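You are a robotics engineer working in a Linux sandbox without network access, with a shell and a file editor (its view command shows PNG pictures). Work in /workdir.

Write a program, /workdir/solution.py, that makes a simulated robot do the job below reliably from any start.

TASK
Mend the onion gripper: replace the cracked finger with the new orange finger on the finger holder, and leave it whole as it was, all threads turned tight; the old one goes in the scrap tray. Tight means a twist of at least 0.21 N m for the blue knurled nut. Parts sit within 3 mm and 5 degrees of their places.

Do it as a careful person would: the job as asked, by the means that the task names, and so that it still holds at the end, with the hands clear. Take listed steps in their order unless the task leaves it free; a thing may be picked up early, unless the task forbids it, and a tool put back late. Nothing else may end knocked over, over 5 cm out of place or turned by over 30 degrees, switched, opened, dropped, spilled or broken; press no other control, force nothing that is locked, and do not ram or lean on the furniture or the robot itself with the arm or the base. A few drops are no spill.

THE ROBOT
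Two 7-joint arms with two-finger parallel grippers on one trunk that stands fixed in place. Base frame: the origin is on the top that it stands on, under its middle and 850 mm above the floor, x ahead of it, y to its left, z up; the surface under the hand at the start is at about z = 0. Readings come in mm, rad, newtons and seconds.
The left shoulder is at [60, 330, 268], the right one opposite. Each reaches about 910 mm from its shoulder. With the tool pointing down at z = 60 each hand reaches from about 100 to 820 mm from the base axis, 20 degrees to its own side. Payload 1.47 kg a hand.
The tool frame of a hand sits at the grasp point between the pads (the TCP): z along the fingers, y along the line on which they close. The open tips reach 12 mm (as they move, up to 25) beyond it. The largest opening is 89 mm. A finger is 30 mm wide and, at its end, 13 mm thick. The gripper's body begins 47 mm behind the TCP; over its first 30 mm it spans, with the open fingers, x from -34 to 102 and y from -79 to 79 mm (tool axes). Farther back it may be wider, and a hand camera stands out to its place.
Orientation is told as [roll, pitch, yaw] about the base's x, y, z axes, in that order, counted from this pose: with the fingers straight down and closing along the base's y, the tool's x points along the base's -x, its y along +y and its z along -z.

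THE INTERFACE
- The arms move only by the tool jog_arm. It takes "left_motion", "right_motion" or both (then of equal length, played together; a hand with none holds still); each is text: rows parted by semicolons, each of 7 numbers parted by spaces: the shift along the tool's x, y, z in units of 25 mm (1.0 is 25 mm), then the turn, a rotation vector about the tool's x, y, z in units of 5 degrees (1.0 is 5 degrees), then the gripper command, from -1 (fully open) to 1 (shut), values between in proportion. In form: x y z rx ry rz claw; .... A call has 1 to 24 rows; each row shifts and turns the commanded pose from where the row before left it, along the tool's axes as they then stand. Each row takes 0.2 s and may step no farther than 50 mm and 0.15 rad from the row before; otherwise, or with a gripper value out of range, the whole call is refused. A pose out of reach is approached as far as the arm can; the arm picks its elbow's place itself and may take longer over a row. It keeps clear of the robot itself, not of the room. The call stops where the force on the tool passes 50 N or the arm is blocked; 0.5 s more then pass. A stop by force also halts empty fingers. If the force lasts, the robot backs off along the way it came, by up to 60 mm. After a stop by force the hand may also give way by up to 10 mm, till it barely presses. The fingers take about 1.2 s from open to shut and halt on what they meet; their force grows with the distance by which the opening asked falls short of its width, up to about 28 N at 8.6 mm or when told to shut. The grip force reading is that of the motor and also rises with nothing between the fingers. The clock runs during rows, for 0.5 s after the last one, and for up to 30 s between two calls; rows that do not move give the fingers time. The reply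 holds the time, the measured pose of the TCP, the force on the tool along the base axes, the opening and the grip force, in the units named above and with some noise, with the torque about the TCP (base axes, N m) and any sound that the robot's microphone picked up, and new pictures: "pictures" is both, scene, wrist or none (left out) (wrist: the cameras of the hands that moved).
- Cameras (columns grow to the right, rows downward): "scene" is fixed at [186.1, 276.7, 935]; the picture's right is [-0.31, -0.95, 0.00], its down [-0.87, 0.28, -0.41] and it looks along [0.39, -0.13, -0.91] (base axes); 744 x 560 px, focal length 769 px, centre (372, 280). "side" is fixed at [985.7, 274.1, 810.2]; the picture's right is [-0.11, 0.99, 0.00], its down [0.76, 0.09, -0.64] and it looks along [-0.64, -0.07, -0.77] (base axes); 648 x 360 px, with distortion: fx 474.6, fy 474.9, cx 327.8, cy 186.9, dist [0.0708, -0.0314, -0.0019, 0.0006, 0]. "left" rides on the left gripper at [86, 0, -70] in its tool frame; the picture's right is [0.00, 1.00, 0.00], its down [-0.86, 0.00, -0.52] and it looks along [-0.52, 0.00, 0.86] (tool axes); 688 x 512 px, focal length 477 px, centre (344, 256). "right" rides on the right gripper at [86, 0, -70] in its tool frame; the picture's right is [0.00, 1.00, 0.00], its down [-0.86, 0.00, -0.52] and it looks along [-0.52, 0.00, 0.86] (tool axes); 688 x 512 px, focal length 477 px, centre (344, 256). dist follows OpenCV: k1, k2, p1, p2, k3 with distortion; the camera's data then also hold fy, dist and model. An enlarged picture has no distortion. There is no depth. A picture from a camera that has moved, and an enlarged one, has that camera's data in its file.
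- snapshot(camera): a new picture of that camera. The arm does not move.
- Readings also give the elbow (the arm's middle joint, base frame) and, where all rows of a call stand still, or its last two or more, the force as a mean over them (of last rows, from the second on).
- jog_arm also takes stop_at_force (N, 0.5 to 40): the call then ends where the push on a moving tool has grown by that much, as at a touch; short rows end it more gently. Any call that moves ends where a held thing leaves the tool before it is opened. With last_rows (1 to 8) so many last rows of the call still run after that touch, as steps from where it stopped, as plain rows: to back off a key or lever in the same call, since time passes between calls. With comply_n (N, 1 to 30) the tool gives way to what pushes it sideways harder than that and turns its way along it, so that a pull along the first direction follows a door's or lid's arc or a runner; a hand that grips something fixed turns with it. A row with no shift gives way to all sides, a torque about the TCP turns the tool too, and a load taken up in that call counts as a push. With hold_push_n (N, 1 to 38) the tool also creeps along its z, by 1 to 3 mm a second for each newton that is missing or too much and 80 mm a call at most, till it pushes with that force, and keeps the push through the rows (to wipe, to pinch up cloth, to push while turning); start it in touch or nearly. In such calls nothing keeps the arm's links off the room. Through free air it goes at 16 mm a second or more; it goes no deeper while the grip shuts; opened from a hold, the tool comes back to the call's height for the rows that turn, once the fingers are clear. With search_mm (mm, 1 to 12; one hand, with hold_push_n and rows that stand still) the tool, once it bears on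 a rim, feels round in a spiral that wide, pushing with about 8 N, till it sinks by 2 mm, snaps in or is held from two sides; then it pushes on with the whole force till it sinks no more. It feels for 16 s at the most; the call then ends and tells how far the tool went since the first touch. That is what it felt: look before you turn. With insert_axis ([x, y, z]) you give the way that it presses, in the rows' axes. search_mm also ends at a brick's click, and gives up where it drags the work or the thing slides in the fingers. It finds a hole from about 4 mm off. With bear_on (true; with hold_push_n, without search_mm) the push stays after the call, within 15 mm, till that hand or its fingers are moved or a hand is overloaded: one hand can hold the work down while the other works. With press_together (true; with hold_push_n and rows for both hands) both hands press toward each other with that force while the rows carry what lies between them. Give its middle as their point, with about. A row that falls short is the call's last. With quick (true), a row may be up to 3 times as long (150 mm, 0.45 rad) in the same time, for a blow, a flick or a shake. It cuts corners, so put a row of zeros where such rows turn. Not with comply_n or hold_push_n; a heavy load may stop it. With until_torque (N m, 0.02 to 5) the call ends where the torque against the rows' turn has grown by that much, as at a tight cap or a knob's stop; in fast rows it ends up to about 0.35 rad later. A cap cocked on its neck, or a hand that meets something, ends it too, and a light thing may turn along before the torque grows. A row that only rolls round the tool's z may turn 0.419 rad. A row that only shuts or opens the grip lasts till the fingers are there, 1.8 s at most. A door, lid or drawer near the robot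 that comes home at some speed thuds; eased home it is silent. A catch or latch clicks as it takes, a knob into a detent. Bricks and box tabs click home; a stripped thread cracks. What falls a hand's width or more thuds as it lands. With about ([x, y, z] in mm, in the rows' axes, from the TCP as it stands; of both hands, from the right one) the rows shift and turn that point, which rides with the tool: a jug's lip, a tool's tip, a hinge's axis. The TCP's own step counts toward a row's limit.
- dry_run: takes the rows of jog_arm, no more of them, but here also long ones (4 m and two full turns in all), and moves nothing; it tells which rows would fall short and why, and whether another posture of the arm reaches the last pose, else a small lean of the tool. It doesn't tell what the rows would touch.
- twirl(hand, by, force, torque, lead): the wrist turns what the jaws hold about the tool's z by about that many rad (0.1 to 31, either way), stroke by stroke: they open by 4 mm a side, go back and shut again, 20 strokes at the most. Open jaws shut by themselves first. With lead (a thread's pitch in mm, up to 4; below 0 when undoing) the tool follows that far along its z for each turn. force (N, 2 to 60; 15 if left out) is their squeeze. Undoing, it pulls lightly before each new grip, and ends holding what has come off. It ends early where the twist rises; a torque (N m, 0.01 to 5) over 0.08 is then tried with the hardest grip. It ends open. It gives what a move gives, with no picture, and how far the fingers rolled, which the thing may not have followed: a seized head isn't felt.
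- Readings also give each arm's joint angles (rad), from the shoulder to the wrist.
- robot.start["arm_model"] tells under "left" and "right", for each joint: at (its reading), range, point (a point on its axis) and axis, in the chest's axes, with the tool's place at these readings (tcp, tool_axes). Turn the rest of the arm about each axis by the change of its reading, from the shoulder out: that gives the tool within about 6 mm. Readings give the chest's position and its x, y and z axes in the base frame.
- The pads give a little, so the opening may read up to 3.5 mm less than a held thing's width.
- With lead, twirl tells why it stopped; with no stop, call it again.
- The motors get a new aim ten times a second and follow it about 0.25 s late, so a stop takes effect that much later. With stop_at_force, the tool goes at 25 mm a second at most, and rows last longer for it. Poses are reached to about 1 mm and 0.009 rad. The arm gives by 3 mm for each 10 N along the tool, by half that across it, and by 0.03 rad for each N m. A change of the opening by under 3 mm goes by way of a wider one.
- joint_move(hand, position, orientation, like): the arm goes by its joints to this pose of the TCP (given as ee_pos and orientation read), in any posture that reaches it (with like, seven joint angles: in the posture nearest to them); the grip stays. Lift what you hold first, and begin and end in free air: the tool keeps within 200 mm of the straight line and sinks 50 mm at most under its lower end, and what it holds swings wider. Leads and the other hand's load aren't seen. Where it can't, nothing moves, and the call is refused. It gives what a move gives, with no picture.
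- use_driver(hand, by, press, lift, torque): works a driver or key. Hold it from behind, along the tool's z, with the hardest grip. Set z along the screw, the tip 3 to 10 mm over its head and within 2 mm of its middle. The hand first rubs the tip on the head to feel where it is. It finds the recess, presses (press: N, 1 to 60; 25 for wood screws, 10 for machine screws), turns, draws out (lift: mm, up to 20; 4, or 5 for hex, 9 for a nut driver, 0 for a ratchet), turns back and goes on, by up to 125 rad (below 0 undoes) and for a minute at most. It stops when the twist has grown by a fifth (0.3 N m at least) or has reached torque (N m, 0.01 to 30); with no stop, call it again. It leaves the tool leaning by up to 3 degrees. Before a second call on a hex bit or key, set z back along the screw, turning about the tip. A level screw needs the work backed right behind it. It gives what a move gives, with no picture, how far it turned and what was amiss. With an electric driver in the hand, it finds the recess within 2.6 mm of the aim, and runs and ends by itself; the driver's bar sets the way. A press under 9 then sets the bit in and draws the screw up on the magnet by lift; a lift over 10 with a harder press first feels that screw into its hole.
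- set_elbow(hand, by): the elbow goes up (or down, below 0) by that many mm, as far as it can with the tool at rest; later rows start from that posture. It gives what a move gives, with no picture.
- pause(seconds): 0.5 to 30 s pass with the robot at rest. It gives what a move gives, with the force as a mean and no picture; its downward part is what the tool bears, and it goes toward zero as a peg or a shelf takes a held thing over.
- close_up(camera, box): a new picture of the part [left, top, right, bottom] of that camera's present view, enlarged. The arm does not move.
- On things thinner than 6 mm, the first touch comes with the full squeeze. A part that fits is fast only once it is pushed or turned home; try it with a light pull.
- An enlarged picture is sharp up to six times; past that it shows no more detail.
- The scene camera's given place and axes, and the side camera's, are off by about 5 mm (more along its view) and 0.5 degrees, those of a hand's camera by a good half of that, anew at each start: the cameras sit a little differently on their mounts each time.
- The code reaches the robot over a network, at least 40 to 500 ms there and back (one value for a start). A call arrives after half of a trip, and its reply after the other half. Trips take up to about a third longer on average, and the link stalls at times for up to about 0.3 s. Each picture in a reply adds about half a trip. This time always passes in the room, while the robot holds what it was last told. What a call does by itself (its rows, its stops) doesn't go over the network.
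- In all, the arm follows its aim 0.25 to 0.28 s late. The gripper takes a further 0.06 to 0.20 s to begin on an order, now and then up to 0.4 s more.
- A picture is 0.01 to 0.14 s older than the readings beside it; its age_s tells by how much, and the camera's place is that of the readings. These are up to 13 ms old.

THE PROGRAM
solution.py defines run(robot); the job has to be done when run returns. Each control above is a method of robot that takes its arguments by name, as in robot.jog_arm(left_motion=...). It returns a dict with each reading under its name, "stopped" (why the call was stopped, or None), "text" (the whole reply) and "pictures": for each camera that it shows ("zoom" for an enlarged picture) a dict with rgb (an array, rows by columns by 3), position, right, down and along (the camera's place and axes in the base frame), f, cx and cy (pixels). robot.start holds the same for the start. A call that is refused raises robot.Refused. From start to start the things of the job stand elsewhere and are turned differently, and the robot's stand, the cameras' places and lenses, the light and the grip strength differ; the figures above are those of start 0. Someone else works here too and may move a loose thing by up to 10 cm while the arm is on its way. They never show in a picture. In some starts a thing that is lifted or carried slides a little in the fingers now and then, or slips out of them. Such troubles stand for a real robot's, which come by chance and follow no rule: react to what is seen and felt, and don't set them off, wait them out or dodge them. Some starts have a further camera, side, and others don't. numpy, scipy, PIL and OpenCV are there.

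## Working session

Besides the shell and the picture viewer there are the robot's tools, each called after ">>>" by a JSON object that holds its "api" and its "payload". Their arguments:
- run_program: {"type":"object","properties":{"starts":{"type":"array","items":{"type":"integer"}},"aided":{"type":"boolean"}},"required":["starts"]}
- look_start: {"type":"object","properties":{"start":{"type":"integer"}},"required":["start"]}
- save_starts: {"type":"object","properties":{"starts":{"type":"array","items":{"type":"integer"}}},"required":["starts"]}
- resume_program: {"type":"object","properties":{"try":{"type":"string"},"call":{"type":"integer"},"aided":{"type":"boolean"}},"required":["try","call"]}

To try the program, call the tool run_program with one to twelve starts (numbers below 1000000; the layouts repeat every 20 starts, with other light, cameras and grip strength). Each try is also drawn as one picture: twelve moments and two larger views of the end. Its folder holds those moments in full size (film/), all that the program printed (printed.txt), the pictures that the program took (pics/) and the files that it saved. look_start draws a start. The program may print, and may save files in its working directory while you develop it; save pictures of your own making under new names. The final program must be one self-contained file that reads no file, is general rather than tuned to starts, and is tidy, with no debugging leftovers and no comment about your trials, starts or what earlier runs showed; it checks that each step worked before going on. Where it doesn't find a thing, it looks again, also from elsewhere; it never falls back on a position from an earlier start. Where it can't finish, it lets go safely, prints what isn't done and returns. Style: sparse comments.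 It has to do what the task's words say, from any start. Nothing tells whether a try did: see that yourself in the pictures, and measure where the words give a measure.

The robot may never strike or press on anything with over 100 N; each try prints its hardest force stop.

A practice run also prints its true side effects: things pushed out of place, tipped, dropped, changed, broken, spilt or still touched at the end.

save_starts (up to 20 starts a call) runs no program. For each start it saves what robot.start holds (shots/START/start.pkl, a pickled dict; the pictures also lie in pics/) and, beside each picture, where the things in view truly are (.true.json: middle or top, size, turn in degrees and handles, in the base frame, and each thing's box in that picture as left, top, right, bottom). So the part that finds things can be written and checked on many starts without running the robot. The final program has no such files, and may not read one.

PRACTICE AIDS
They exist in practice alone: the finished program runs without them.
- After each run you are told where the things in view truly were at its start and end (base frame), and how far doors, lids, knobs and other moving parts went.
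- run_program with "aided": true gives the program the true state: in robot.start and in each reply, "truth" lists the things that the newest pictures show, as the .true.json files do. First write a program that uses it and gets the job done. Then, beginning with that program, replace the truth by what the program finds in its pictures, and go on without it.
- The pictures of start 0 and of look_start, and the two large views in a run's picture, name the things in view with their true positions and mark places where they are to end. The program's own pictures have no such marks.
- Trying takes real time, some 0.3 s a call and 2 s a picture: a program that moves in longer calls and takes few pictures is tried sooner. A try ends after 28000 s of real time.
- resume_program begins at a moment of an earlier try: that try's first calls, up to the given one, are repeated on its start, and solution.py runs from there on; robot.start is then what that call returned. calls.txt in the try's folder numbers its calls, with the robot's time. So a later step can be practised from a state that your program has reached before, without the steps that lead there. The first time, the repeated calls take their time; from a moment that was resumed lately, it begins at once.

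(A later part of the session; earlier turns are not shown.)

```bash
cd /workdir; cat src/a_head.py src/b_models.py src/c_vision.py
```

```text
"""Mend the onion gripper: nut off, cover off, swap the cracked finger, cover on, nut tight.

Lengths are in mm, angles in degrees unless a name says otherwise. A pose is a 4 x 4 matrix.
"""
import re
from collections import namedtuple
from contextlib import suppress
from functools import lru_cache

import cv2
import numpy as np
from scipy.spatial import ConvexHull
from scipy.spatial.transform import Rotation

UP = np.array([0.0, 0.0, 1.0])
TOOL_DOWN = np.diag([-1.0, 1.0, -1.0])


class Trouble(Exception):
    """A step could not be done."""


class Lost(Trouble):
    """A part is not where it should be."""


class Cramped(Trouble):
    """A part can't be taken where it is."""


# ---------------------------------------------------------------- geometry

def turn(axis, angle):
    return Rotation.from_rotvec(np.radians(angle) * unit(axis)).as_matrix()


def unit(v):
    v = np.asarray(v, float)
    return v / max(np.linalg.norm(v), 1e-9)


def pose(place=(0, 0, 0), axes=None):
    out = np.eye(4)
    out[:3, 3] = place
    if axes is not None:
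        out[:3, :3] = axes
    return out


def flat(x, y, z=0.0, yaw=0.0):
    return pose((x, y, z), turn(UP, yaw))


def apply(frame, points):
    return np.asarray(points, float) @ frame[:3, :3].T + frame[:3, 3]


def inverse(frame):
    return np.linalg.inv(frame)


def shifted(frame, by):
    return pose(frame[:3, 3] + by, frame[:3, :3])


def backed(tool, by):
    return shifted(tool, -by * tool[:3, 2])


def raised(tool, by):
    """The tool that much higher. If it leans, it first slides along its x, which keeps the grip's depth."""
    slide = np.clip(by / tool[2, 0], -9, 9) if abs(tool[2, 0]) > 0.2 else 0.0
    return tool @ pose((slide, 0, (by - slide * tool[2, 0]) / tool[2, 2]))


def nudged(frame, step):
    """The frame moved along and turned about its own axes (mm, degrees)."""
    return frame @ pose(step[:3], Rotation.from_rotvec(np.radians(step[3:6])).as_matrix())


def heading(v):
    return np.degrees(np.arctan2(v[1], v[0]))


def wrap(angle):
    return (angle + 180) % 360 - 180


def angle_between(a, b):
    return np.degrees(np.arccos(np.clip(unit(a) @ unit(b), -1, 1)))


def lean(frame):
    return angle_between(frame[:3, 2], UP)


def swing(a, b):
    """The least rotation that takes direction a to direction b."""
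    axis = np.cross(a, b)
    if np.linalg.norm(axis) < 1e-6:
        axis = np.cross(a, [1.0, 0.3, 0.0])
    return turn(axis, angle_between(a, b))


def downward(place, yaw, tilt=0.0):
    """A tool pose that points down; a tilt above 0 lifts the camera's side."""
    return pose(place, turn(UP, yaw) @ TOOL_DOWN @ turn((0, 1, 0), tilt))


def yaw_of(tool):
    return heading(swing(tool[:3, 2], -UP) @ tool[:3, 1]) - 90


def slant_of(seat):
    """The tool's tilt at which a part with this seat in the jaws stands upright."""
    return np.degrees(np.arctan2(seat[0, 2], -seat[2, 2]))


def gap(a, b):
    """The level distance between two frames."""
    return np.linalg.norm(a[:2, 3] - b[:2, 3])


def difference(a, b):
    """The step, as nudged takes it, that leads from frame a to frame b."""
    step = inverse(a) @ b
    return np.r_[step[:3, 3], Rotation.from_matrix(step[:3, :3]).as_rotvec(degrees=True)]


class Solid:
    """A convex piece. With a tint, its outline is looked for in pictures."""

    def __init__(self, points, tint=None):
        hull = ConvexHull(points)
        self.points = np.asarray(points, float)[hull.vertices]
        self.planes = np.unique(np.round(hull.equations, 4), axis=0)
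        self.tint, self.top = tint, self.points[:, 2].max()

    def distance(self, points):
        return (points @ self.planes[:, :3].T + self.planes[:, 3]).max(axis=1)

    def hides(self, eye, points):
        start = self.planes[:, :3] @ eye + self.planes[:, 3]
        rate = (points - eye) @ self.planes[:, :3].T
        cut = -start / np.where(np.abs(rate) < 1e-9, 1e-9, rate)
        enter = np.where(rate < 0, cut, 0).max(axis=1)
        leave = np.where(rate < 0, 1, cut).min(axis=1)
        return (enter < leave) & (enter < 0.995)


def box(x, y, z, tint=None, rounding=0.0):
    corners = np.array([[a, b, c] for a in x for b in y for c in z], float)
    if not rounding:
        return Solid(corners, tint)
    outward = np.sign(corners - corners.mean(axis=0))
    bulge = [unit([a, b, c]) for a in (0, 1) for b in (0, 1) for c in (0, 1) if a or b or c]
    return Solid(np.vstack([corners + outward * rounding * (b - 1) for b in bulge]), tint)


def drum(radius, z, tint=None, sides=48):
    a = np.linspace(0, 2 * np.pi, sides, endpoint=False)
    return Solid(np.vstack([np.c_[radius * np.cos(a), radius * np.sin(a), np.full(sides, h)] for h in z]), tint)


def moved(solids, frame):
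    return [Solid(apply(frame, s.points), s.tint) for s in solids]


def corners(solids):
    return np.vstack([s.points for s in solids])


def skin(solids, spacing=9.0):
    """Points all over the solids."""
    points = [corners(solids)]
    for solid in solids:
        low, high = solid.points.min(axis=0), solid.points.max(axis=0)
        ticks = [np.linspace(a, b, int((b - a) / spacing) + 2) for a, b in zip(low, high)]
        grid = np.stack(np.meshgrid(*ticks), axis=3).reshape(-1, 3)
        depth = solid.distance(grid)
        points.append(grid[(depth < 0.1) & (depth > -spacing / 2)])
    return np.vstack(points)


def lowest(frame, points):
    return apply(frame, points)[:, 2].min()


# ---------------------------------------------------------------- the hand, in the tool's frame

OPEN, CAMERA = 89.2, (86, 0, -70)
WRIST_RING, WRIST_RADIUS = drum(76, (-247, -246), sides=12).points, 90.0


def tip_reach(width):
    """How far the fingertips stand out beyond the TCP."""
    return np.interp(width, (0, 18, 27, 36, 49, 67, 89), (24.6, 25.3, 25.0, 24.4, 23.0, 19.5, 12.0))


def jaws(width):
    tip, inner = tip_reach(width), width / 2
    return [part for s in (-1, 1) for part in (
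        box((-15.5, 15.5), (s * (inner - 0.5), s * (inner + 13)), (tip - 62, tip + 0.5)),
        box((-18, 18), (s * (inner + 8), s * (inner + 34)), (-60, tip - 36)))]


@lru_cache(None)
def hand_points(width):
    """Points on the jaws, and points on the body with its camera."""
    side = max(48, width / 2 + 35)
    body = [box((-34, 34), (-side, side), (-100, -47)), box((30, 104), (-25, 25), (-120, -47)),
            box((-58, 50), (-52, 52), (-200, -85))]
    return skin(jaws(width)), skin(body)


# ---------------------------------------------------------------- the things

# A tint is two weightings of red, green and blue; the lesser sum is high on the piece and low round it.
BLUE, RED = (-0.5, -0.1, 0.35) * 2, (0.3, -0.3, 0.0) * 2
LIGHT, DARK = (0.2, 0.3, 0.2) * 2, (-0.2, -0.3, -0.2) * 2
ORANGE, BROWN = (0.3, 0.0, -0.3, 0.0, 0.6, -0.6), (0.9, -0.1, -0.9, 0.0, 1.8, -1.8)

PALM_TOP, HEAD_TOP, COVER_TOP, LEAD_IN, STUD_TOP = 108.0, 124.0, 141.0, 148.5, 153.0
HOLDER_TOP, TRAY_FLOOR, BLADE, PITCH = 94.0, 4.0, 80.0, 1.25


def finger(tint):
    blade = [[x, side * y, z] for x in (-10, 10) for side in (-1, 1) for y, z in ((7, 0), (7, -10), (1.5, -BLADE))]
    return [box((-14, 14), (-10, 10), (0, 16), tint, 1.5), Solid(blade, tint)]


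# Origins: nut and cover under their middles, a finger under its head, the others on the table.
NUT = [drum(14.4, (4.7, 15.5), BLUE), drum(9, (0, 4.7), BLUE, 16)]
COVER = [drum(43, (0, 4), LIGHT, 96), drum(18, (4, 17), sides=24)]
PALM, FOOT = box((-50, 50), (-50, 50), (98, PALM_TOP), DARK), box((-85, 35), (-65, 65), (0, 14))
STAND = [PALM, FOOT, box((-82, -50), (-12, 12), (10, 110)), drum(4, (PALM_TOP, STUD_TOP), sides=12)]
HOLDER = [box((-30, 30), (-30, 30), (0, 6)), box((-18, 18), (-22, 22), (6, HOLDER_TOP))]
TRAY = [box((-75, 75), (-36, 36), (0, 26), RED, 3)]
TRAY_WALLS = [box((-75, 75), (-36, 36), (0, TRAY_FLOOR)),
              *(box((s * 72, s * 75), (-36, 36), (0, 26)) for s in (-1, 1)),
              *(box((-75, 75), (s * 33, s * 36), (0, 26)) for s in (-1, 1))]
NUT_SEAT, NUT_LOOSE = flat(0, 0, COVER_TOP), flat(0, 0, LEAD_IN)
COVER_SEAT, SPARE_SEAT = flat(0, 0, HEAD_TOP), flat(0, 0, HOLDER_TOP)
SLOTS = [flat(0, 0, 0, a) @ flat(34, 0, PALM_TOP, 90) for a in (0, 90, 180, 270)]

# The jaws close to this width on a piece whose middle is at this height; their tips pass it by depth.
Grip = namedtuple("Grip", "width height depth yaws tilts")
ALL_ROUND = (180, 90, 270, 0, *(a for a in range(0, 360, 10) if a % 90))
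NUT_GRIPS = [Grip(29.6, 10, 7.5, ALL_ROUND, (0,)), Grip(29.6, 10, 5.5, ALL_ROUND, (-22, 25, -35, 40, -42, 55, -60)),
             Grip(29.6, 10, 10, ALL_ROUND, (-90, -125, 137, -140, 145, 180))]
COVER_GRIPS = [Grip(35.8, 10.5, 4.7, ALL_ROUND, (0,)), Grip(85.5, 2, 8, ALL_ROUND, (-125, -140, 180))]
FINGER_GRIPS = [Grip(27.7, 8, 6, (90, 270), (0,)), Grip(27.7, 8, 2, (90, 270), (-32, -45, -58, -84, 84)),
                Grip(19.7, 8, 2, (0, 180), (-32, -45, -58, -84, 84)),
                *(Grip(19.7, height, 8, (90, 270), (-85, 85, -115, 120, 138)) for height in (-30, -64))]


LEVEL_SLACK, STEADY_SLACK, FREE_SLACK = (8, 8, 0, 0, 0, 6), (8, 8, 8, 0, 0, 6), (8, 8, 8, 8, 8, 8)


class Thing:
    """Something on the table. Its seat is its pose in its host's frame, or in the base frame if it has no host."""

    slack = STEADY_SLACK

    def __init__(self, name, solids, blocks=None):
        self.name, self.solids, self.blocks = name, solids, blocks or solids
        self.host, self.seat, self.parts = None, None, []

    @property
    def pose(self):
        return self.seat if self.host is None else self.host.pose @ self.seat

    @property
    def top(self):
        """The middle of its top, in the base frame."""
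        points = apply(self.pose, corners(s for s in self.model() if s.tint))
        return np.r_[(points.min(axis=0) + points.max(axis=0))[:2] / 2, points[:, 2].max()]

    def put(self, seat, host=None):
        if self.host is not None:
            self.host.parts.remove(self)
        self.seat, self.host = seat, host
        if host is not None:
            host.parts.append(self)

    def correct(self, found):
        self.seat = found if self.host is None else inverse(self.host.pose) @ found

    def model(self):
        return self.solids + [s for part in self.parts for s in moved(part.solids, part.seat)]

    def obstacles(self):
        """Its pieces in the base frame, each drawn out down to the table."""
        pieces = [apply(self.pose, s.points) for s in self.blocks]
        return [Solid(np.vstack([p, p * [1, 1, 0]])) for p in pieces]

    def guesses(self):
        """The ways in which it may stand, wherever that is."""
        yaws = range(0, 180, 10) if self.seat is None else heading(self.pose[:, 0]) + np.arange(-40, 41, 10)
        return [flat(0, 0, 0, yaw) for yaw in yaws]


class Part(Thing):
    """A thing that is handled. Rests are its turns when it lies free; homes are the seats that it may fall into."""

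    slack, slack_in_jaws, handy_slants = FREE_SLACK, (3, 0.7, 3, 1, 4, 1), (-12, 12)

    def __init__(self, name, solids, grips, rests, lift):
        super().__init__(name, solids)
        self.grips, self.lift, self.homes = grips, lift, []
        self.rests = [pose(-lowest(pose(axes=r), corners(solids)) * UP, r) for r in rests]

    @property
    def bottom(self):
        return lowest(self.pose, corners(self.solids))

    @property
    def fallen(self):
        """Its pose if it rested on the table right below where it is."""
        return flat(*self.top[:2], 0, heading(self.pose[:, 0])) @ self.rests[0]

    def guesses(self):
        return [flat(0, 0, level, yaw) @ rest for level in (0, HEAD_TOP - 6) for rest in self.rests
                for yaw in range(0, 180 if abs(rest[2, 2]) > 0.9 else 360, 12)]

    def likenesses(self):
        """Poses that look much like its own."""
        return [self.pose]

    def is_handy(self, seat):
        """Whether it can be fitted when it sits so in the jaws."""
        return self.handy_slants[0] < slant_of(seat) < self.handy_slants[1]

    def grasps(self):
        """Tool poses and widths for taking it, the straightest first."""
        found, floor = [], self.bottom + 1.5
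        for grip in self.grips:
            tips = corners(jaws(grip.width))
            back = pose((0, 0, grip.depth - tip_reach(grip.width)))
            for tilt in grip.tilts:
                for yaw in grip.yaws:
                    tool = self.pose @ downward((0, 0, grip.height), yaw, tilt) @ back
                    jaws_level = abs(tool[2, 1]) < (0.5 if tilt == 0 else 0.13)
                    if jaws_level and tool[2, 2] < -0.53 and (self.host is None or tilt == 0):
                        found.append((abs(tilt), raised(tool, max(floor - lowest(tool, tips), 0)), grip.width))
        return [(tool, width) for _, tool, width in sorted(found, key=lambda f: f[0])]


class Finger(Part):
    handy_slants = (-65, 12)

    def __init__(self, name):
        rests = [turn((1, 0, 0), 84), turn((0, 1, 0), 87), turn((1, 0, 0), 0), turn((1, 0, 0), 180)]
        super().__init__(name, finger(ORANGE), FINGER_GRIPS, rests, BLADE + 15)


class RoundPart(Part):
    def __init__(self, name, solids, grips, rests, lift):
        super().__init__(name, solids, grips, [turn((1, 0, 0), angle) for angle in rests], lift)

    def correct(self, found):
        """Its outline doesn't show its turn about its own axis."""
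        if angle_between(self.pose[:, 2], found[:, 2]) < 20:
            found = pose(found[:3, 3], swing(self.pose[:3, 2], found[:3, 2]) @ self.pose[:3, :3])
        super().correct(found)

    def guesses(self, levels=(0, HEAD_TOP)):
        return [flat(0, 0, level, heading(self.pose[:, 0]) + yaw) @ rest for level in levels for rest in self.rests
                for yaw in range(0, 360, 360 if abs(rest[2, 2]) > 0.9 else 20)]

    def likenesses(self):
        middle = self.solids[0].points.mean(axis=0)
        others = self.guesses((0,)) if self.host is None else []
        return [self.pose] + [shifted(other, apply(self.pose, middle) - apply(other, middle)) for other in others]


class Nut(RoundPart):
    """Its outline is too round to show a tilt."""

    slack, slack_in_jaws = STEADY_SLACK, (0, 0.7, 3, 0, 0, 0)


# ---------------------------------------------------------------- seeing

class View:
    """A picture and its camera. Mount is the correction of the camera's given place."""

    def __init__(self, picture, mount, tool, width):
        self.rgb = np.asarray(picture["rgb"], np.float32)
        axes = np.array([picture["right"], picture["down"], picture["along"]], float).T
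        self.given = pose(picture["position"], Rotation.from_matrix(axes).as_matrix())
        self.mount = mount
        self.f, self.centre = picture["f"], np.array([picture["cx"], picture["cy"]]) - 0.5
        self.size = np.array(self.rgb.shape[1::-1])
        self.tool = tool
        self.blinds = moved(jaws(width), tool)

    @property
    def camera(self):
        return nudged(self.given, self.mount)

    def project(self, points, camera=None):
        local = apply(inverse(self.camera if camera is None else camera), points)
        return self.f * local[:, :2] / np.maximum(local[:, 2:], 1.0) + self.centre

    def on_level(self, pixels, z):
        camera = self.camera
        pixels = np.atleast_2d(pixels)
        rays = np.c_[(pixels - self.centre) / self.f, np.ones(len(pixels))] @ camera[:3, :3].T
        return camera[:3, 3] + rays * ((z - camera[2, 3]) / np.minimum(rays[:, 2:], -1e-3))

    def shows(self, points, margin=3, hiders=()):
        pixels, eye = self.project(points), self.camera[:3, 3]
        seen = np.all((pixels > margin) & (pixels < self.size - 1 - margin), axis=1)
        for solid in [*self.blinds, *hiders]:
            seen[seen] = ~solid.hides(eye, points[seen])
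        return seen

    def sample(self, pixels):
        grid = np.ascontiguousarray(pixels, np.float32)
        return cv2.remap(self.rgb, grid[..., 0], grid[..., 1], cv2.INTER_CUBIC, borderMode=cv2.BORDER_REPLICATE)


def shade(rgb, tint):
    tint = np.asarray(tint, np.float32)
    return np.minimum(np.sum(rgb * tint[..., :3], axis=-1), np.sum(rgb * tint[..., 3:], axis=-1))


def outline(view, solids, frame, hiders=(), whole=False):
    """Points on the visible outlines of tinted solids: in the solids' frame, with outward normals and tints."""
    eye = apply(inverse(frame), view.camera[:3, 3])
    found = [np.zeros((0, 11))]
    for solid in solids:
        if solid.tint is None:
            continue
        pixels = view.project(apply(frame, solid.points))
        ring = cv2.convexHull(pixels.astype(np.float32), returnPoints=False).ravel()
        ring = np.r_[ring, ring[0]]
        sides = np.diff(pixels[ring], axis=0)
        run = np.r_[0, np.cumsum(np.linalg.norm(sides, axis=1) + 1e-9)]
        at = np.linspace(0, run[-1], int(np.clip(run[-1] / 4, 24, 120)), endpoint=False) + 1e-6
        side = np.searchsorted(run, at) - 1
        points = np.stack([np.interp(at, run, c) for c in solid.points[ring].T], axis=1)
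        normals = sides[side] @ [[0, -1], [1, 0]] / np.diff(run)[side, None]
        normals *= np.sign(np.sum(normals * (pixels[ring[side]] - pixels.mean(axis=0)), axis=1))[:, None]
        seen = np.ones(len(points), bool) if whole else view.shows(apply(frame, points), hiders=hiders)
        for other in solids:
            if other is not solid:
                seen &= ~other.hides(eye, points)
                if other.tint == solid.tint:
                    seen &= ~other.hides(eye, eye + 3 * (points - eye))
        found.append(np.c_[points, normals, np.tile(solid.tint, (len(points), 1))][seen])
    found = np.vstack(found)
    return found[:, :3], found[:, 3:5], found[:, 5:]


def edges(view, pixels, normals, tints, reach):
    """How far along each normal the tint falls most steeply, and whether it does at all."""
    steps = np.arange(-reach - 1.5, reach + 1.6, 0.5)
    line = pixels[:, None] + steps[None, :, None] * normals[:, None]
    across = (normals @ [[0, -1], [1, 0]])[:, None]
    level = shade(sum(view.sample(line + k * across) for k in (-1, 0, 1)) / 3, tints[:, None])
    fall = level[:, :-4] - level[:, 4:]
    best = np.argmax(fall[:, 1:-1], axis=1) + 1
    a, b, c = (fall[np.arange(len(best)), best + k] for k in (-1, 0, 1))
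    fine = np.clip(0.5 * (a - c) / np.minimum(a - 2 * b + c, -1e-6), -1, 1)
    return steps[best + 2] + 0.5 * fine, (b > 6) & (b >= a) & (b >= c)


def fit(views, solids, frame, slack, reaches=(12, 6, 3, 2), hiders=(), pivot=None, mount_slack=None):
    """Fit the outline of solids to the views; return their pose and the share of the outline that lies on edges.

    Slack is how far they may be off along and about the pivot's axes (else the base's).
    With mount_slack the views' common mount is corrected as well.
    """
    pivot = pose(frame[:3, 3]) if pivot is None else pivot
    seat = inverse(pivot) @ frame
    slack = np.r_[slack, np.zeros(6) if mount_slack is None else mount_slack].astype(float)
    free = np.flatnonzero(slack)
    state, share = np.r_[np.zeros(6), views[0].mount], 0.0
    middle = apply(frame, corners(s for s in solids if s.tint).mean(axis=0))
    grain = max(1, *(0.42 * v.f / np.linalg.norm(middle - v.camera[:3, 3]) for v in views))

    def misses(x, marks):
        at = nudged(pivot, x) @ seat
        return np.concatenate([
            np.sum((v.project(apply(at, p), None if mount_slack is None else nudged(v.given, x[6:])) - q) * n, axis=1)
            for v, p, n, q in marks])

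    for reach in np.multiply(reaches, grain):
        at, marks, tried = nudged(pivot, state) @ seat, [], 0
        for view in views:
            points, normals, tints = outline(view, solids, at, hiders)
            tried += len(points)
            if len(points):
                pixels = view.project(apply(at, points))
                offset, found = edges(view, pixels, normals, tints, reach)
                marks.append((view, points[found], normals[found], (pixels + offset[:, None] * normals)[found]))
        if sum(len(m[1]) for m in marks) < 12:
            return at, 0.0
        for _ in range(4):
            miss = misses(state, marks)
            slope = np.stack([(misses(state + 0.01 * np.eye(12)[i], marks) - miss) / 0.01 for i in free], axis=1)
            weight = 0.5 / (1 + (miss / (0.3 * reach)) ** 2)
            state[free] -= np.linalg.solve(slope.T * weight @ slope + np.diag(slack[free] ** -2),
                                           slope.T * weight @ miss + state[free] / slack[free] ** 2)
        if mount_slack is not None:
            views[0].mount[:] = state[6:]
        share = np.sum(np.abs(misses(state, marks)) < 1.5 * grain) / tried
    return nudged(pivot, state) @ seat, share


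def scan(view, solids, frames, count=10):
    """Slide each frame all over its level; return the poses whose outlines best meet edges."""
    tinted = corners(s for s in solids if s.tint)
    middle, across = tinted.mean(axis=0), np.ptp(tinted, axis=0).max()
    height = view.camera[2, 3] - apply(frames[0], middle)[2]
    blur = np.clip(across * view.f / max(height, 50) / 35, 2, 7)
    slopes = {}
    for tint in {s.tint for s in solids if s.tint}:
        slope = np.stack(np.gradient(cv2.GaussianBlur(shade(view.rgb, tint), (0, 0), blur))[::-1], axis=2) * blur
        slopes[tint] = np.pad(slope / (np.linalg.norm(slope, axis=2, keepdims=True) + 4), ((1, 1), (1, 1), (0, 0)))
    columns, rows = (np.arange(0, n, 1.5 * blur) for n in view.size)
    tiles = [np.stack(np.meshgrid(c, r), axis=2).reshape(-1, 2)
             for c in np.array_split(columns, 3) for r in np.array_split(rows, 2)]
    to_camera, best = inverse(view.camera), []
    for frame in frames:
        centre = apply(frame, middle)
        for tile in tiles:
            places = view.on_level(tile, centre[2])
            origin = view.on_level(tile.mean(axis=0), centre[2])[0]
            at = shifted(frame, origin - centre)
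            points, normals, tints = outline(view, solids, at, whole=True)
            if len(points) < 12:
                continue
            pick = np.linspace(0, len(points) - 1, min(len(points), 24 if across < 40 else 80)).astype(int)
            slides = np.float32((places - origin) @ to_camera[:3, :3].T)
            local = np.float32(apply(to_camera @ at, points[pick]))[:, None] + slides
            pixels = np.clip(view.f * local[..., :2] / local[..., 2:] + view.centre + 1.5, 0, view.size + 1).astype(int)
            score = -sum(slopes[tuple(tints[k])][p[:, 1], p[:, 0]] @ normals[k] for k, p in zip(pick, pixels))
            for _ in range(2):
                k = np.argmax(score)
                best.append((score[k] / len(pick), places[k], shifted(frame, places[k] - centre)))
                score[np.linalg.norm(places - places[k], axis=1) < 25] = -np.inf
    kept = []
    for _, place, frame in sorted(best, key=lambda b: -b[0]):
        if len(kept) < count and sum(np.linalg.norm(place - other) < 25 for other, _ in kept) < 4:
            kept.append((place, frame))
    return [frame for _, frame in kept]


def disc(radius):
    return cv2.getStructuringElement(cv2.MORPH_ELLIPSE, (2 * int(radius) + 1,) * 2)


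def open_table(views, solids, middle, cell=2.0, half=420):
    """Bare spots and how far each is from the table's edge. The table is the smooth ground between the solids."""
    ticks = np.arange(-half, half, cell)
    places = np.dstack([*np.meshgrid(middle[0] + ticks, middle[1] + ticks), np.zeros((len(ticks),) * 2)])
    seen, rough = np.zeros((2, *places.shape[:2]), bool)
    for view in views:
        clear = np.zeros(view.size[::-1], np.uint8)
        clear[4:-4, 4:-4] = 1
        for solid in [*solids, *view.blinds]:
            shape = cv2.convexHull(np.clip(view.project(solid.points), -3000, 3000).astype(np.int32))
            cv2.polylines(cv2.fillConvexPoly(clear, shape, 0), [shape], True, 0, 16)
        tone = cv2.GaussianBlur(np.log(view.rgb + 20), (0, 0), 1.5)
        slope = np.hypot(*np.gradient(tone, axis=(0, 1))).mean(axis=2)
        grid = np.float32(view.project(places.reshape(-1, 3))).reshape(*seen.shape, 2)
        here = cv2.remap(clear, grid, None, cv2.INTER_NEAREST) > 0
        seen |= here
        rough |= here & (cv2.remap(cv2.dilate(slope, np.ones((3, 3))), grid, None, cv2.INTER_LINEAR) > 0.02)
    room = cv2.distanceTransform(np.pad(np.uint8(seen & ~rough), 1), cv2.DIST_L2, 5)[1:-1, 1:-1] * cell
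    feet = np.vstack([s.points[s.points[:, 2] < 5, :2] for s in solids])
    round_feet = cv2.convexHull(np.int32((feet - middle[:2] + half) / cell))
    between = cv2.fillConvexPoly(np.zeros(seen.shape, np.uint8), round_feet, 1)
    labels = cv2.connectedComponents(np.uint8(room > 16))[1]
    table = np.isin(labels, labels[(cv2.dilate(between, np.ones((9, 9))) > 0) & (labels > 0)])
    ground = places[cv2.dilate(np.uint8(table), disc(14 / cell)) > 0][:, :2]
    rim = cv2.convexHull(np.float32(np.vstack([ground, feet])))
    spots = places[::5, ::5][(table & (room > 22))[::5, ::5]]
    return spots, np.array([cv2.pointPolygonTest(rim, tuple(p[:2]), True) for p in spots])
```

```bash
cd /workdir; cat src/d_arm.py src/e_bench.py
```

```text
# ---------------------------------------------------------------- the arm

class Arm:
    """One arm. Aim is the commanded pose of its tool; parts holds what is in its jaws."""

    def __init__(self, robot, side):
        self.robot, self.side, self.reply = robot, side, robot.start
        self.sign = 1 if side == "left" else -1
        self.shoulder = np.array([60.0, 330.0 * self.sign, 268.0])
        self.aim, self.opening = self.pose, OPEN
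        self.mount, self.parts, self.held_width = np.zeros(6), [], 0.0

    def reading(self, name):
        return self.reply[f"{self.side}_{name}"]

    @property
    def pose(self):
        turned = Rotation.from_euler("xyz", self.reading("orientation")).as_matrix()
        return pose(self.reading("ee_pos"), turned @ TOOL_DOWN)

    @property
    def width(self):
        return self.reading("width")

    @property
    def wrist(self):
        return self.sign * np.degrees(self.reading("joint angles")[6])

    def azimuth(self, tool):
        return heading(tool[:3, 3] - self.shoulder)

    def roll(self, tool):
        """About where the wrist's last joint stands with the tool in this pose."""
        return wrap(yaw_of(tool) - self.azimuth(tool) + 180)

    def rolled(self, place, roll):
        return downward(place, roll - 180 + self.azimuth(pose(place)))

    def within_reach(self, place):
        """The nearest place at that height which the tool reaches pointing down."""
        out = (place - self.shoulder) * [1, 1, 0]
        far = 66 + np.sqrt(635 ** 2 - (place[2] - 21) ** 2)
        return place + unit(out) * (np.clip(np.linalg.norm(out), 200, far) - np.linalg.norm(out))

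    def path(self, stops, step=40.0, turn_step=8.0):
        """Poses along straight lines through the stops; the wrist turns the way that its range allows."""
        poses, a = [], self.aim
        roll = self.wrist + wrap(self.roll(a) - self.wrist)
        for b in stops:
            change = wrap(self.roll(b) - roll)
            change = change if abs(change) < 20 else self.roll(b) - roll
            spin = change + wrap(self.azimuth(b) - self.azimuth(a))
            leans = [Rotation.from_matrix(turn(UP, -yaw_of(t)) @ t[:3, :3] @ TOOL_DOWN).as_rotvec() for t in (a, b)]
            angle = np.hypot(spin, np.degrees(np.linalg.norm(leans[1] - leans[0])))
            count = int(max(np.linalg.norm(b[:3, 3] - a[:3, 3]) / step, angle / turn_step)) + 1
            for share in np.arange(1, count + 1) / count:
                leaning = Rotation.from_rotvec(leans[0] + share * (leans[1] - leans[0])).as_matrix()
                axes = turn(UP, yaw_of(a) + share * spin) @ leaning @ TOOL_DOWN
                poses.append(pose(a[:3, 3] + share * (b[:3, 3] - a[:3, 3]), axes))
            a, roll = b, roll + change
        return poses

    def motion(self, poses):
        rows = [[*difference(a, b) / np.repeat((25, 5), 3), 1 - 2 * self.opening / OPEN]
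                for a, b in zip([self.aim, *poses], poses)]
        return {f"{self.side}_motion": "; ".join(" ".join(f"{v:.5f}" for v in row) for row in rows)}

    def reaches(self, stops):
        """Whether the arm can go from the first stop through the others."""
        text = self.robot.dry_run(**self.motion(self.path(stops, 150, 45)))["text"]
        short = re.search(r"fall short\D*([\d, ]*\d)", text)
        return not short or max(map(int, short[1].split(","))) <= len(self.path(stops[:1], 150, 45))

    def is_at(self, tool, slack=10.0):
        return np.linalg.norm(difference(tool, self.pose)) < slack

    def follow(self, poses, **options):
        """Play the poses as far as the arm reaches; return whether nothing stopped it."""
        while poses:
            batch = poses[:24]
            self.reply = self.robot.jog_arm(**self.motion(batch), **options)
            stopped = self.reply["stopped"]
            if stopped and "on the row's line" in self.reply["text"]:
                self.aim = self.nearest_on([self.aim, *batch])
            elif stopped or "hold_push_n" in options or not self.is_at(batch[-1], 3.5):
                self.aim = self.pose
            else:
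                self.aim = batch[-1]
            if self.parts and (self.width < self.held_width - 6 or "left the tool" in (stopped or "")):
                part = self.parts[0]
                part.put(part.fallen)
                raise Lost(f"the {part.name} slipped out of the jaws")
            if stopped or not self.is_at(batch[-1]):
                return not stopped
            poses = self.path(poses[24:25]) + poses[25:]
        return True

    def nearest_on(self, poses):
        along = [nudged(a, share * difference(a, b))
                 for a, b in zip(poses, poses[1:]) for share in np.linspace(0, 1, 21)]
        return min(along, key=lambda t: np.linalg.norm(difference(t, self.pose)))

    def move(self, *stops, step=40.0):
        if not self.follow(self.path(stops, step)):
            raise Trouble(f"the arm was stopped: {self.reply['stopped']}")

    def feel(self, goal, force=4.0, step=4.0):
        """Move gently; return whether the goal was reached without a touch."""
        return self.follow(self.path([goal], step, 1.5), stop_at_force=force) and self.is_at(goal)

    def rise(self, height, force=12.0):
        return self.feel(shifted(self.aim, height * UP), force, 5.0)

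    def descend(self, goal, stages, point=(0, 0, 0), line=UP):
        """Come down a line to the goal by stages, steering a point of the tool onto it. False at a touch."""
        error = np.zeros(3)
        for height in stages:
            if not self.feel(shifted(goal, height * line - error)):
                return False
            miss = apply(self.pose, point) - apply(goal, point) - height * line
            error += miss * [0.8, 0.8, 0.5]
        return True

    def grip(self, opening):
        self.opening = min(opening, OPEN)
        self.follow([self.aim])

    def hold(self, part):
        part.put(inverse(self.pose) @ part.pose, self)
        self.held_width = self.width

    def screw(self, angle, **options):
        """Roll about the tool's z, clockwise from above if above 0, following the thread's lead."""
        count = int(abs(angle) / 23) + 1
        steps = [(0, 0, PITCH * a / 360, 0, 0, a) for a in np.arange(1, count + 1) * angle / count]
        return self.follow([nudged(self.aim, np.array(step)) for step in steps], **options)

    def wind(self, roll):
        """Roll the open hand till the wrist's last joint stands there."""
        angle = self.wrist - roll
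        count = int(abs(angle) / 23) + 1
        self.follow([self.aim @ flat(0, 0, 0, a) for a in np.arange(1, count + 1) * angle / count])

    def raise_elbow(self):
        self.reply = self.robot.set_elbow(hand=self.side, by=300)

    @property
    def flipped(self):
        """Whether a tilted move has left the wrist turned over, where it has less reach."""
        return self.reading("joint angles")[5] < 0

    def unflip(self):
        tool = self.rolled(self.within_reach(self.aim[:3, 3]), 0)
        with suppress(self.robot.Refused):
            self.reply = self.robot.joint_move(
                hand=self.side, position=tool[:3, 3].tolist(), orientation=[0, 0, np.radians(wrap(yaw_of(tool)))],
                like=[0, 0, 0, 1.6, 0, 1.5, 0])
            self.aim = self.pose

    def look(self):
        self.reply = {**self.reply, **self.robot.snapshot(camera=self.side)}
        return View(self.reply["pictures"][self.side], self.mount, self.pose, self.width)


# ---------------------------------------------------------------- the bench

SURE, CLEAR_HEIGHT = 0.6, 175.0
RIGHT_HAND_PARK = np.array([280.0, -520.0, 380.0])


class Bench:
    """What is known of the things on the table, and how to look for them."""

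    def __init__(self, robot):
        self.robot, self.arm = robot, Arm(robot, "left")
        self.stand, self.holder = Thing("onion gripper", STAND), Thing("finger holder", HOLDER)
        self.tray = Thing("scrap tray", TRAY, TRAY_WALLS)
        self.nut = Nut("nut", NUT, NUT_GRIPS, (0, 180, 90), 20)
        self.cover = RoundPart("cover", COVER, COVER_GRIPS, (0, 180), 45)
        self.fingers, self.new = [Finger("finger") for _ in SLOTS], Finger("new finger")
        for part, seat in zip([self.nut, self.cover, *self.fingers], [NUT_SEAT, COVER_SEAT, *SLOTS]):
            part.put(seat, self.stand)
        self.new.put(SPARE_SEAT, self.holder)
        self.nut.homes, self.cover.homes = [(NUT_LOOSE, self.stand)], [(COVER_SEAT, self.stand)]
        self.old = self.slot = self.spots = self.margins = None

    def things(self, but=None):
        """The things whose places are known, but for one and what sits in it."""
        wholes = [self.stand, self.holder, self.tray, self.nut, self.cover, self.new, *self.fingers]
        wholes = [t for t in wholes if t.host is None and t.seat is not None and t is not but]
        return wholes + [part for t in wholes for part in t.parts if part is not but]

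    def hiders(self, but):
        return [s for t in self.things(but) + self.arm.parts for s in moved(t.blocks, t.pose)]

    def obstacles(self, but=None):
        return [s for t in self.things(but) for s in t.obstacles()]

    def clearance(self, part, frame):
        """How high the part, in this pose, is over what lies under it; far below 0 if another part is there."""
        points, core = apply(frame, corners(part.solids)), apply(frame, [part.solids[0].points.mean(axis=0)])
        heights = [points[:, 2]]
        for solid in self.hiders(part):
            if solid.tint and solid.distance(core)[0] < 0:
                return -np.inf
            over = solid.distance(points * (1, 1, 0) + (solid.top - 2) * UP) < 0
            heights.append(points[over & (points[:, 2] > solid.top - 8), 2] - solid.top)
        return np.concatenate(heights).min()

    def is_clear(self, tool, width, solids, room):
        """Whether hand and wrist are clear of the table and the solids with the tool in this pose."""
        tips, body = (apply(tool, points) for points in hand_points(round(width)))
        wrist = apply(tool, WRIST_RING)
        return body[:, 2].min() > 3 and wrist[:, 2].min() > WRIST_RADIUS and all(
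            s.distance(body).min() > max(room, 5) and s.distance(wrist).min() > WRIST_RADIUS
            and (s.top < tips[:, 2].min() or s.distance(tips).min() > room) for s in solids)

    def has_room(self, tool, width, obstacles, room, roll_limit=160):
        return (abs(self.arm.roll(tool)) < roll_limit and self.is_clear(tool, width, obstacles, room)
                and self.arm.reaches([*self.route(tool), tool]))

    def room_at_spots(self, obstacles):
        return np.minimum(np.min([s.distance(self.spots) for s in obstacles], axis=0) - 12, self.margins)

    def hang(self, tool):
        """How far the hand and its load reach below the TCP."""
        points = [*hand_points(30)] + [apply(part.seat, corners(part.solids)) for part in self.arm.parts]
        return tool[2, 3] - lowest(tool, np.vstack(points))

    def route(self, goal):
        """Up, across and down to the goal, but no lower than what clears everything."""
        start = self.arm.aim
        level = CLEAR_HEIGHT + max(self.hang(start), self.hang(goal))
        return [shifted(t, max(level - t[2, 3], 0) * UP) for t in (start, goal)]

    def travel(self, goal):
        """Follow the route; where that overstretches the arm, draw it in and go on."""
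        arm, tilted = self.arm, angle_between(goal[:3, 2], -UP) > 15
        step = 10 if arm.parts else 40
        if arm.flipped and not tilted:
            arm.move(shifted(self.route(goal)[0], 70 * UP), step=step)
            arm.unflip()
        for _ in range(5):
            up, over = self.route(goal)
            arm.move(up, over, step=step)
            if arm.is_at(over, 15):
                break
            arm.feel(shifted(arm.aim, 25 * unit((arm.shoulder - arm.aim[:3, 3]) * (1, 1, 0))), step=5)
        if tilted:
            arm.raise_elbow()

    def look_from(self, place, roll):
        place = self.arm.within_reach(np.maximum(place, (0, RIGHT_HAND_PARK[1] + 340, 0)))
        self.travel(self.arm.rolled(place, np.clip(roll, -155, 155)))
        return self.arm.look()

    def look_at(self, thing, height, roll):
        return self.look_from(thing.top + height * UP, roll)

    def vantages(self, middle):
        """Wide views of a place, then of its surroundings."""
        for offset in ((0, 0), (0, -200), (0, 200), (150, 0), (-150, 0), (0, -400)):
            place = np.r_[middle[:2] + offset, 350]
            for roll in (85, -95):
                yield self.look_from(place + 90 * self.arm.rolled(place, roll)[:3, 0], roll)

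    def refit(self, thing, views, reaches=(12, 6, 3, 2)):
        """Correct the thing's place by the views; return whether they show it there."""
        found, share = fit(views, thing.model(), thing.pose, LEVEL_SLACK, reaches, self.hiders(thing))
        if share > SURE:
            thing.correct(found)
        return share > SURE

    def view_pair(self, part):
        """Two new views of a part, from different sides on which little hides it."""
        arm, points, hiders = self.arm, apply(part.pose, corners(part.solids)), self.hiders(part)
        above, now = np.r_[part.top[:2], max(part.top[2] + 110, 200)], arm.roll(arm.aim)
        tools = {roll: arm.rolled(above, roll) @ pose((40, 0, 0)) for roll in range(-150, 151, 30)}
        hidden = {roll: np.any([s.hides(apply(tool, CAMERA), points) for s in hiders], axis=0).mean()
                  for roll, tool in tools.items()}
        pairs = [(a, b) for a in tools for b in tools if abs(wrap(a - b)) >= 90]
        pair = min(pairs, key=lambda p: hidden[p[0]] + hidden[p[1]] + (abs(p[0] - now) + abs(p[1] - p[0])) / 2000)
        return [self.look_from(tools[roll][:3, 3], roll) for roll in pair]

    def measure(self, part):
        """Fit a part to two new views; return whether they show it there. Of likenesses, the one that rests wins."""
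        views, hiders = self.view_pair(part), self.hiders(part)
        if part.host is self.stand:
            self.refit(self.stand, views)
        fits = [fit(views, part.solids, start, part.slack, (20, 12, 6, 3, 2), hiders) for start in part.likenesses()]
        found, share = max(fits, key=lambda f: f[1] - 0.04 * min(abs(self.clearance(part, f[0])), 8))
        off = self.clearance(part, found) if part.host is None else 0.0
        if share <= SURE or not -6 < off < 30:
            return False
        part.correct(shifted(found, -off * UP) if abs(off) < 3 else found)
        return True

    def spot(self, thing, view):
        """Look for the thing all over one view."""
        model, hiders, before, tried = thing.model(), self.hiders(thing), thing.seat, []
        fits = [fit([view], model, guess, thing.slack, hiders=hiders) for guess in scan(view, model, thing.guesses())]
        for found, share in sorted(fits, key=lambda f: -f[1]):
            if isinstance(thing, Part):
                thing.put(found)
                untried = sum(gap(found, t) < 25 for t in tried) < 2
                if untried and share > 0.55 and abs(self.clearance(thing, found)) < 35:
                    tried.append(found)
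                    if self.measure(thing):
                        return True
                thing.put(before)
            elif share > SURE and all(gap(found, t.pose) > 45 for t in self.things(thing)):
                thing.put(shifted(found, -found[2, 3] * UP))
                return True
        return False

    def search(self, thing):
        known = [t.top for t in (thing, self.stand) if t.seat is not None]
        for view in self.vantages(known[0] if known else self.arm.shoulder + (450, 0, 0)):
            if self.spot(thing, view):
                return view
        raise Trouble(f"the {thing.name} was not found")

    def locate(self, thing, height, roll):
        """Measure the thing from near; search for it if it is no longer there."""
        for aside in (0, 0, 70, -70, 140):
            view = self.look_at(thing, height, wrap(roll + aside))
            if self.refit(thing, [view]):
                return view
            if not self.spot(thing, view):
                self.search(thing)
        raise Trouble(f"the {thing.name} could not be measured")

    def find(self, part):
        """Look for a part that has left the hand: where it should be, in the seats near by, then all round."""
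        fallen = part.fallen
        for seat, host in [(part.seat, part.host)] + [(s, h) for s, h in part.homes if gap(h.pose @ s, fallen) < 60]:
            part.put(seat, host)
            if self.measure(part):
                return
        part.put(fallen)
        self.search(part)

    def calibrate(self):
        """Measure the stand from all round, and with it how the camera sits on the hand."""
        for _ in range(3):
            self.arm.mount[:] = 0
            if self.stand.seat is None or not self.spot(self.stand, self.look_at(self.stand, 170, 100)):
                self.search(self.stand)
            views = [self.look_at(self.stand, height, roll)
                     for height, roll in ((150, 100), (60, 10), (105, -80), (45, -150))]
            found, share = fit(views, self.stand.model(), self.stand.pose, LEVEL_SLACK, (16, 9, 5, 3, 2, 2),
                               mount_slack=(2, 2, 5, 0.4, 0.4, 0.4))
            if share > SURE:
                turns = [found @ flat(0, 0, 0, a) for a in (0, 90, 180, 270)]
                foot = [Solid(FOOT.points, DARK), Solid(PALM.points), *STAND[2:]]
                self.stand.put(max(turns, key=lambda t: fit(views, foot, t, (1, 1, 0, 0, 0, 0), (4, 3))[1]))
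                return
        raise Trouble("the onion gripper could not be measured")

    def survey(self):
        """Find the stand, the holder, the tray and the bare parts of the table."""
        arm = self.arm
        for camera in (arm.side, "scene"):
            if self.spot(self.stand, View(self.robot.start["pictures"][camera], arm.mount, arm.pose, arm.width)):
                break
        self.calibrate()
        views = [self.look_at(self.stand, 200, 85)]
        for thing in (self.holder, self.tray):
            if not self.spot(thing, views[0]):
                views.append(self.search(thing))
        middle = np.mean([t.top for t in (self.stand, self.holder, self.tray)], axis=0) * (1, 1, 0)
        views += [self.look_from(middle + (0, -90, 350), roll) for roll in (85, -70)]
        for thing in (self.holder, self.tray):
            self.refit(thing, views)
        self.spots, self.margins = open_table(views, self.hiders(None), middle)

    def find_cracked(self):
        """The cracked finger is the one that has lost its orange."""
        views = [self.locate(self.stand, 130, roll) for roll in (0, 90)]
        patch = np.array([[x, y, 16] for x in (-8, 0, 8) for y in (-5, 0, 5)])
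        shades = [max(np.median(shade(v.sample(v.project(apply(f.pose, patch))[None]), ORANGE)) for v in views)
                  for f in self.fingers]
        if min(shades) > 0.7 * np.median(shades):
            raise Trouble("no finger looks cracked")
        self.old = self.fingers[int(np.argmin(shades))]
        self.old.name, self.old.solids, self.slot = "cracked finger", finger(BROWN), self.old.seat
        self.old.homes = [(self.slot, self.stand)]
        self.new.homes = [(self.slot, self.stand), (SPARE_SEAT, self.holder)]
```

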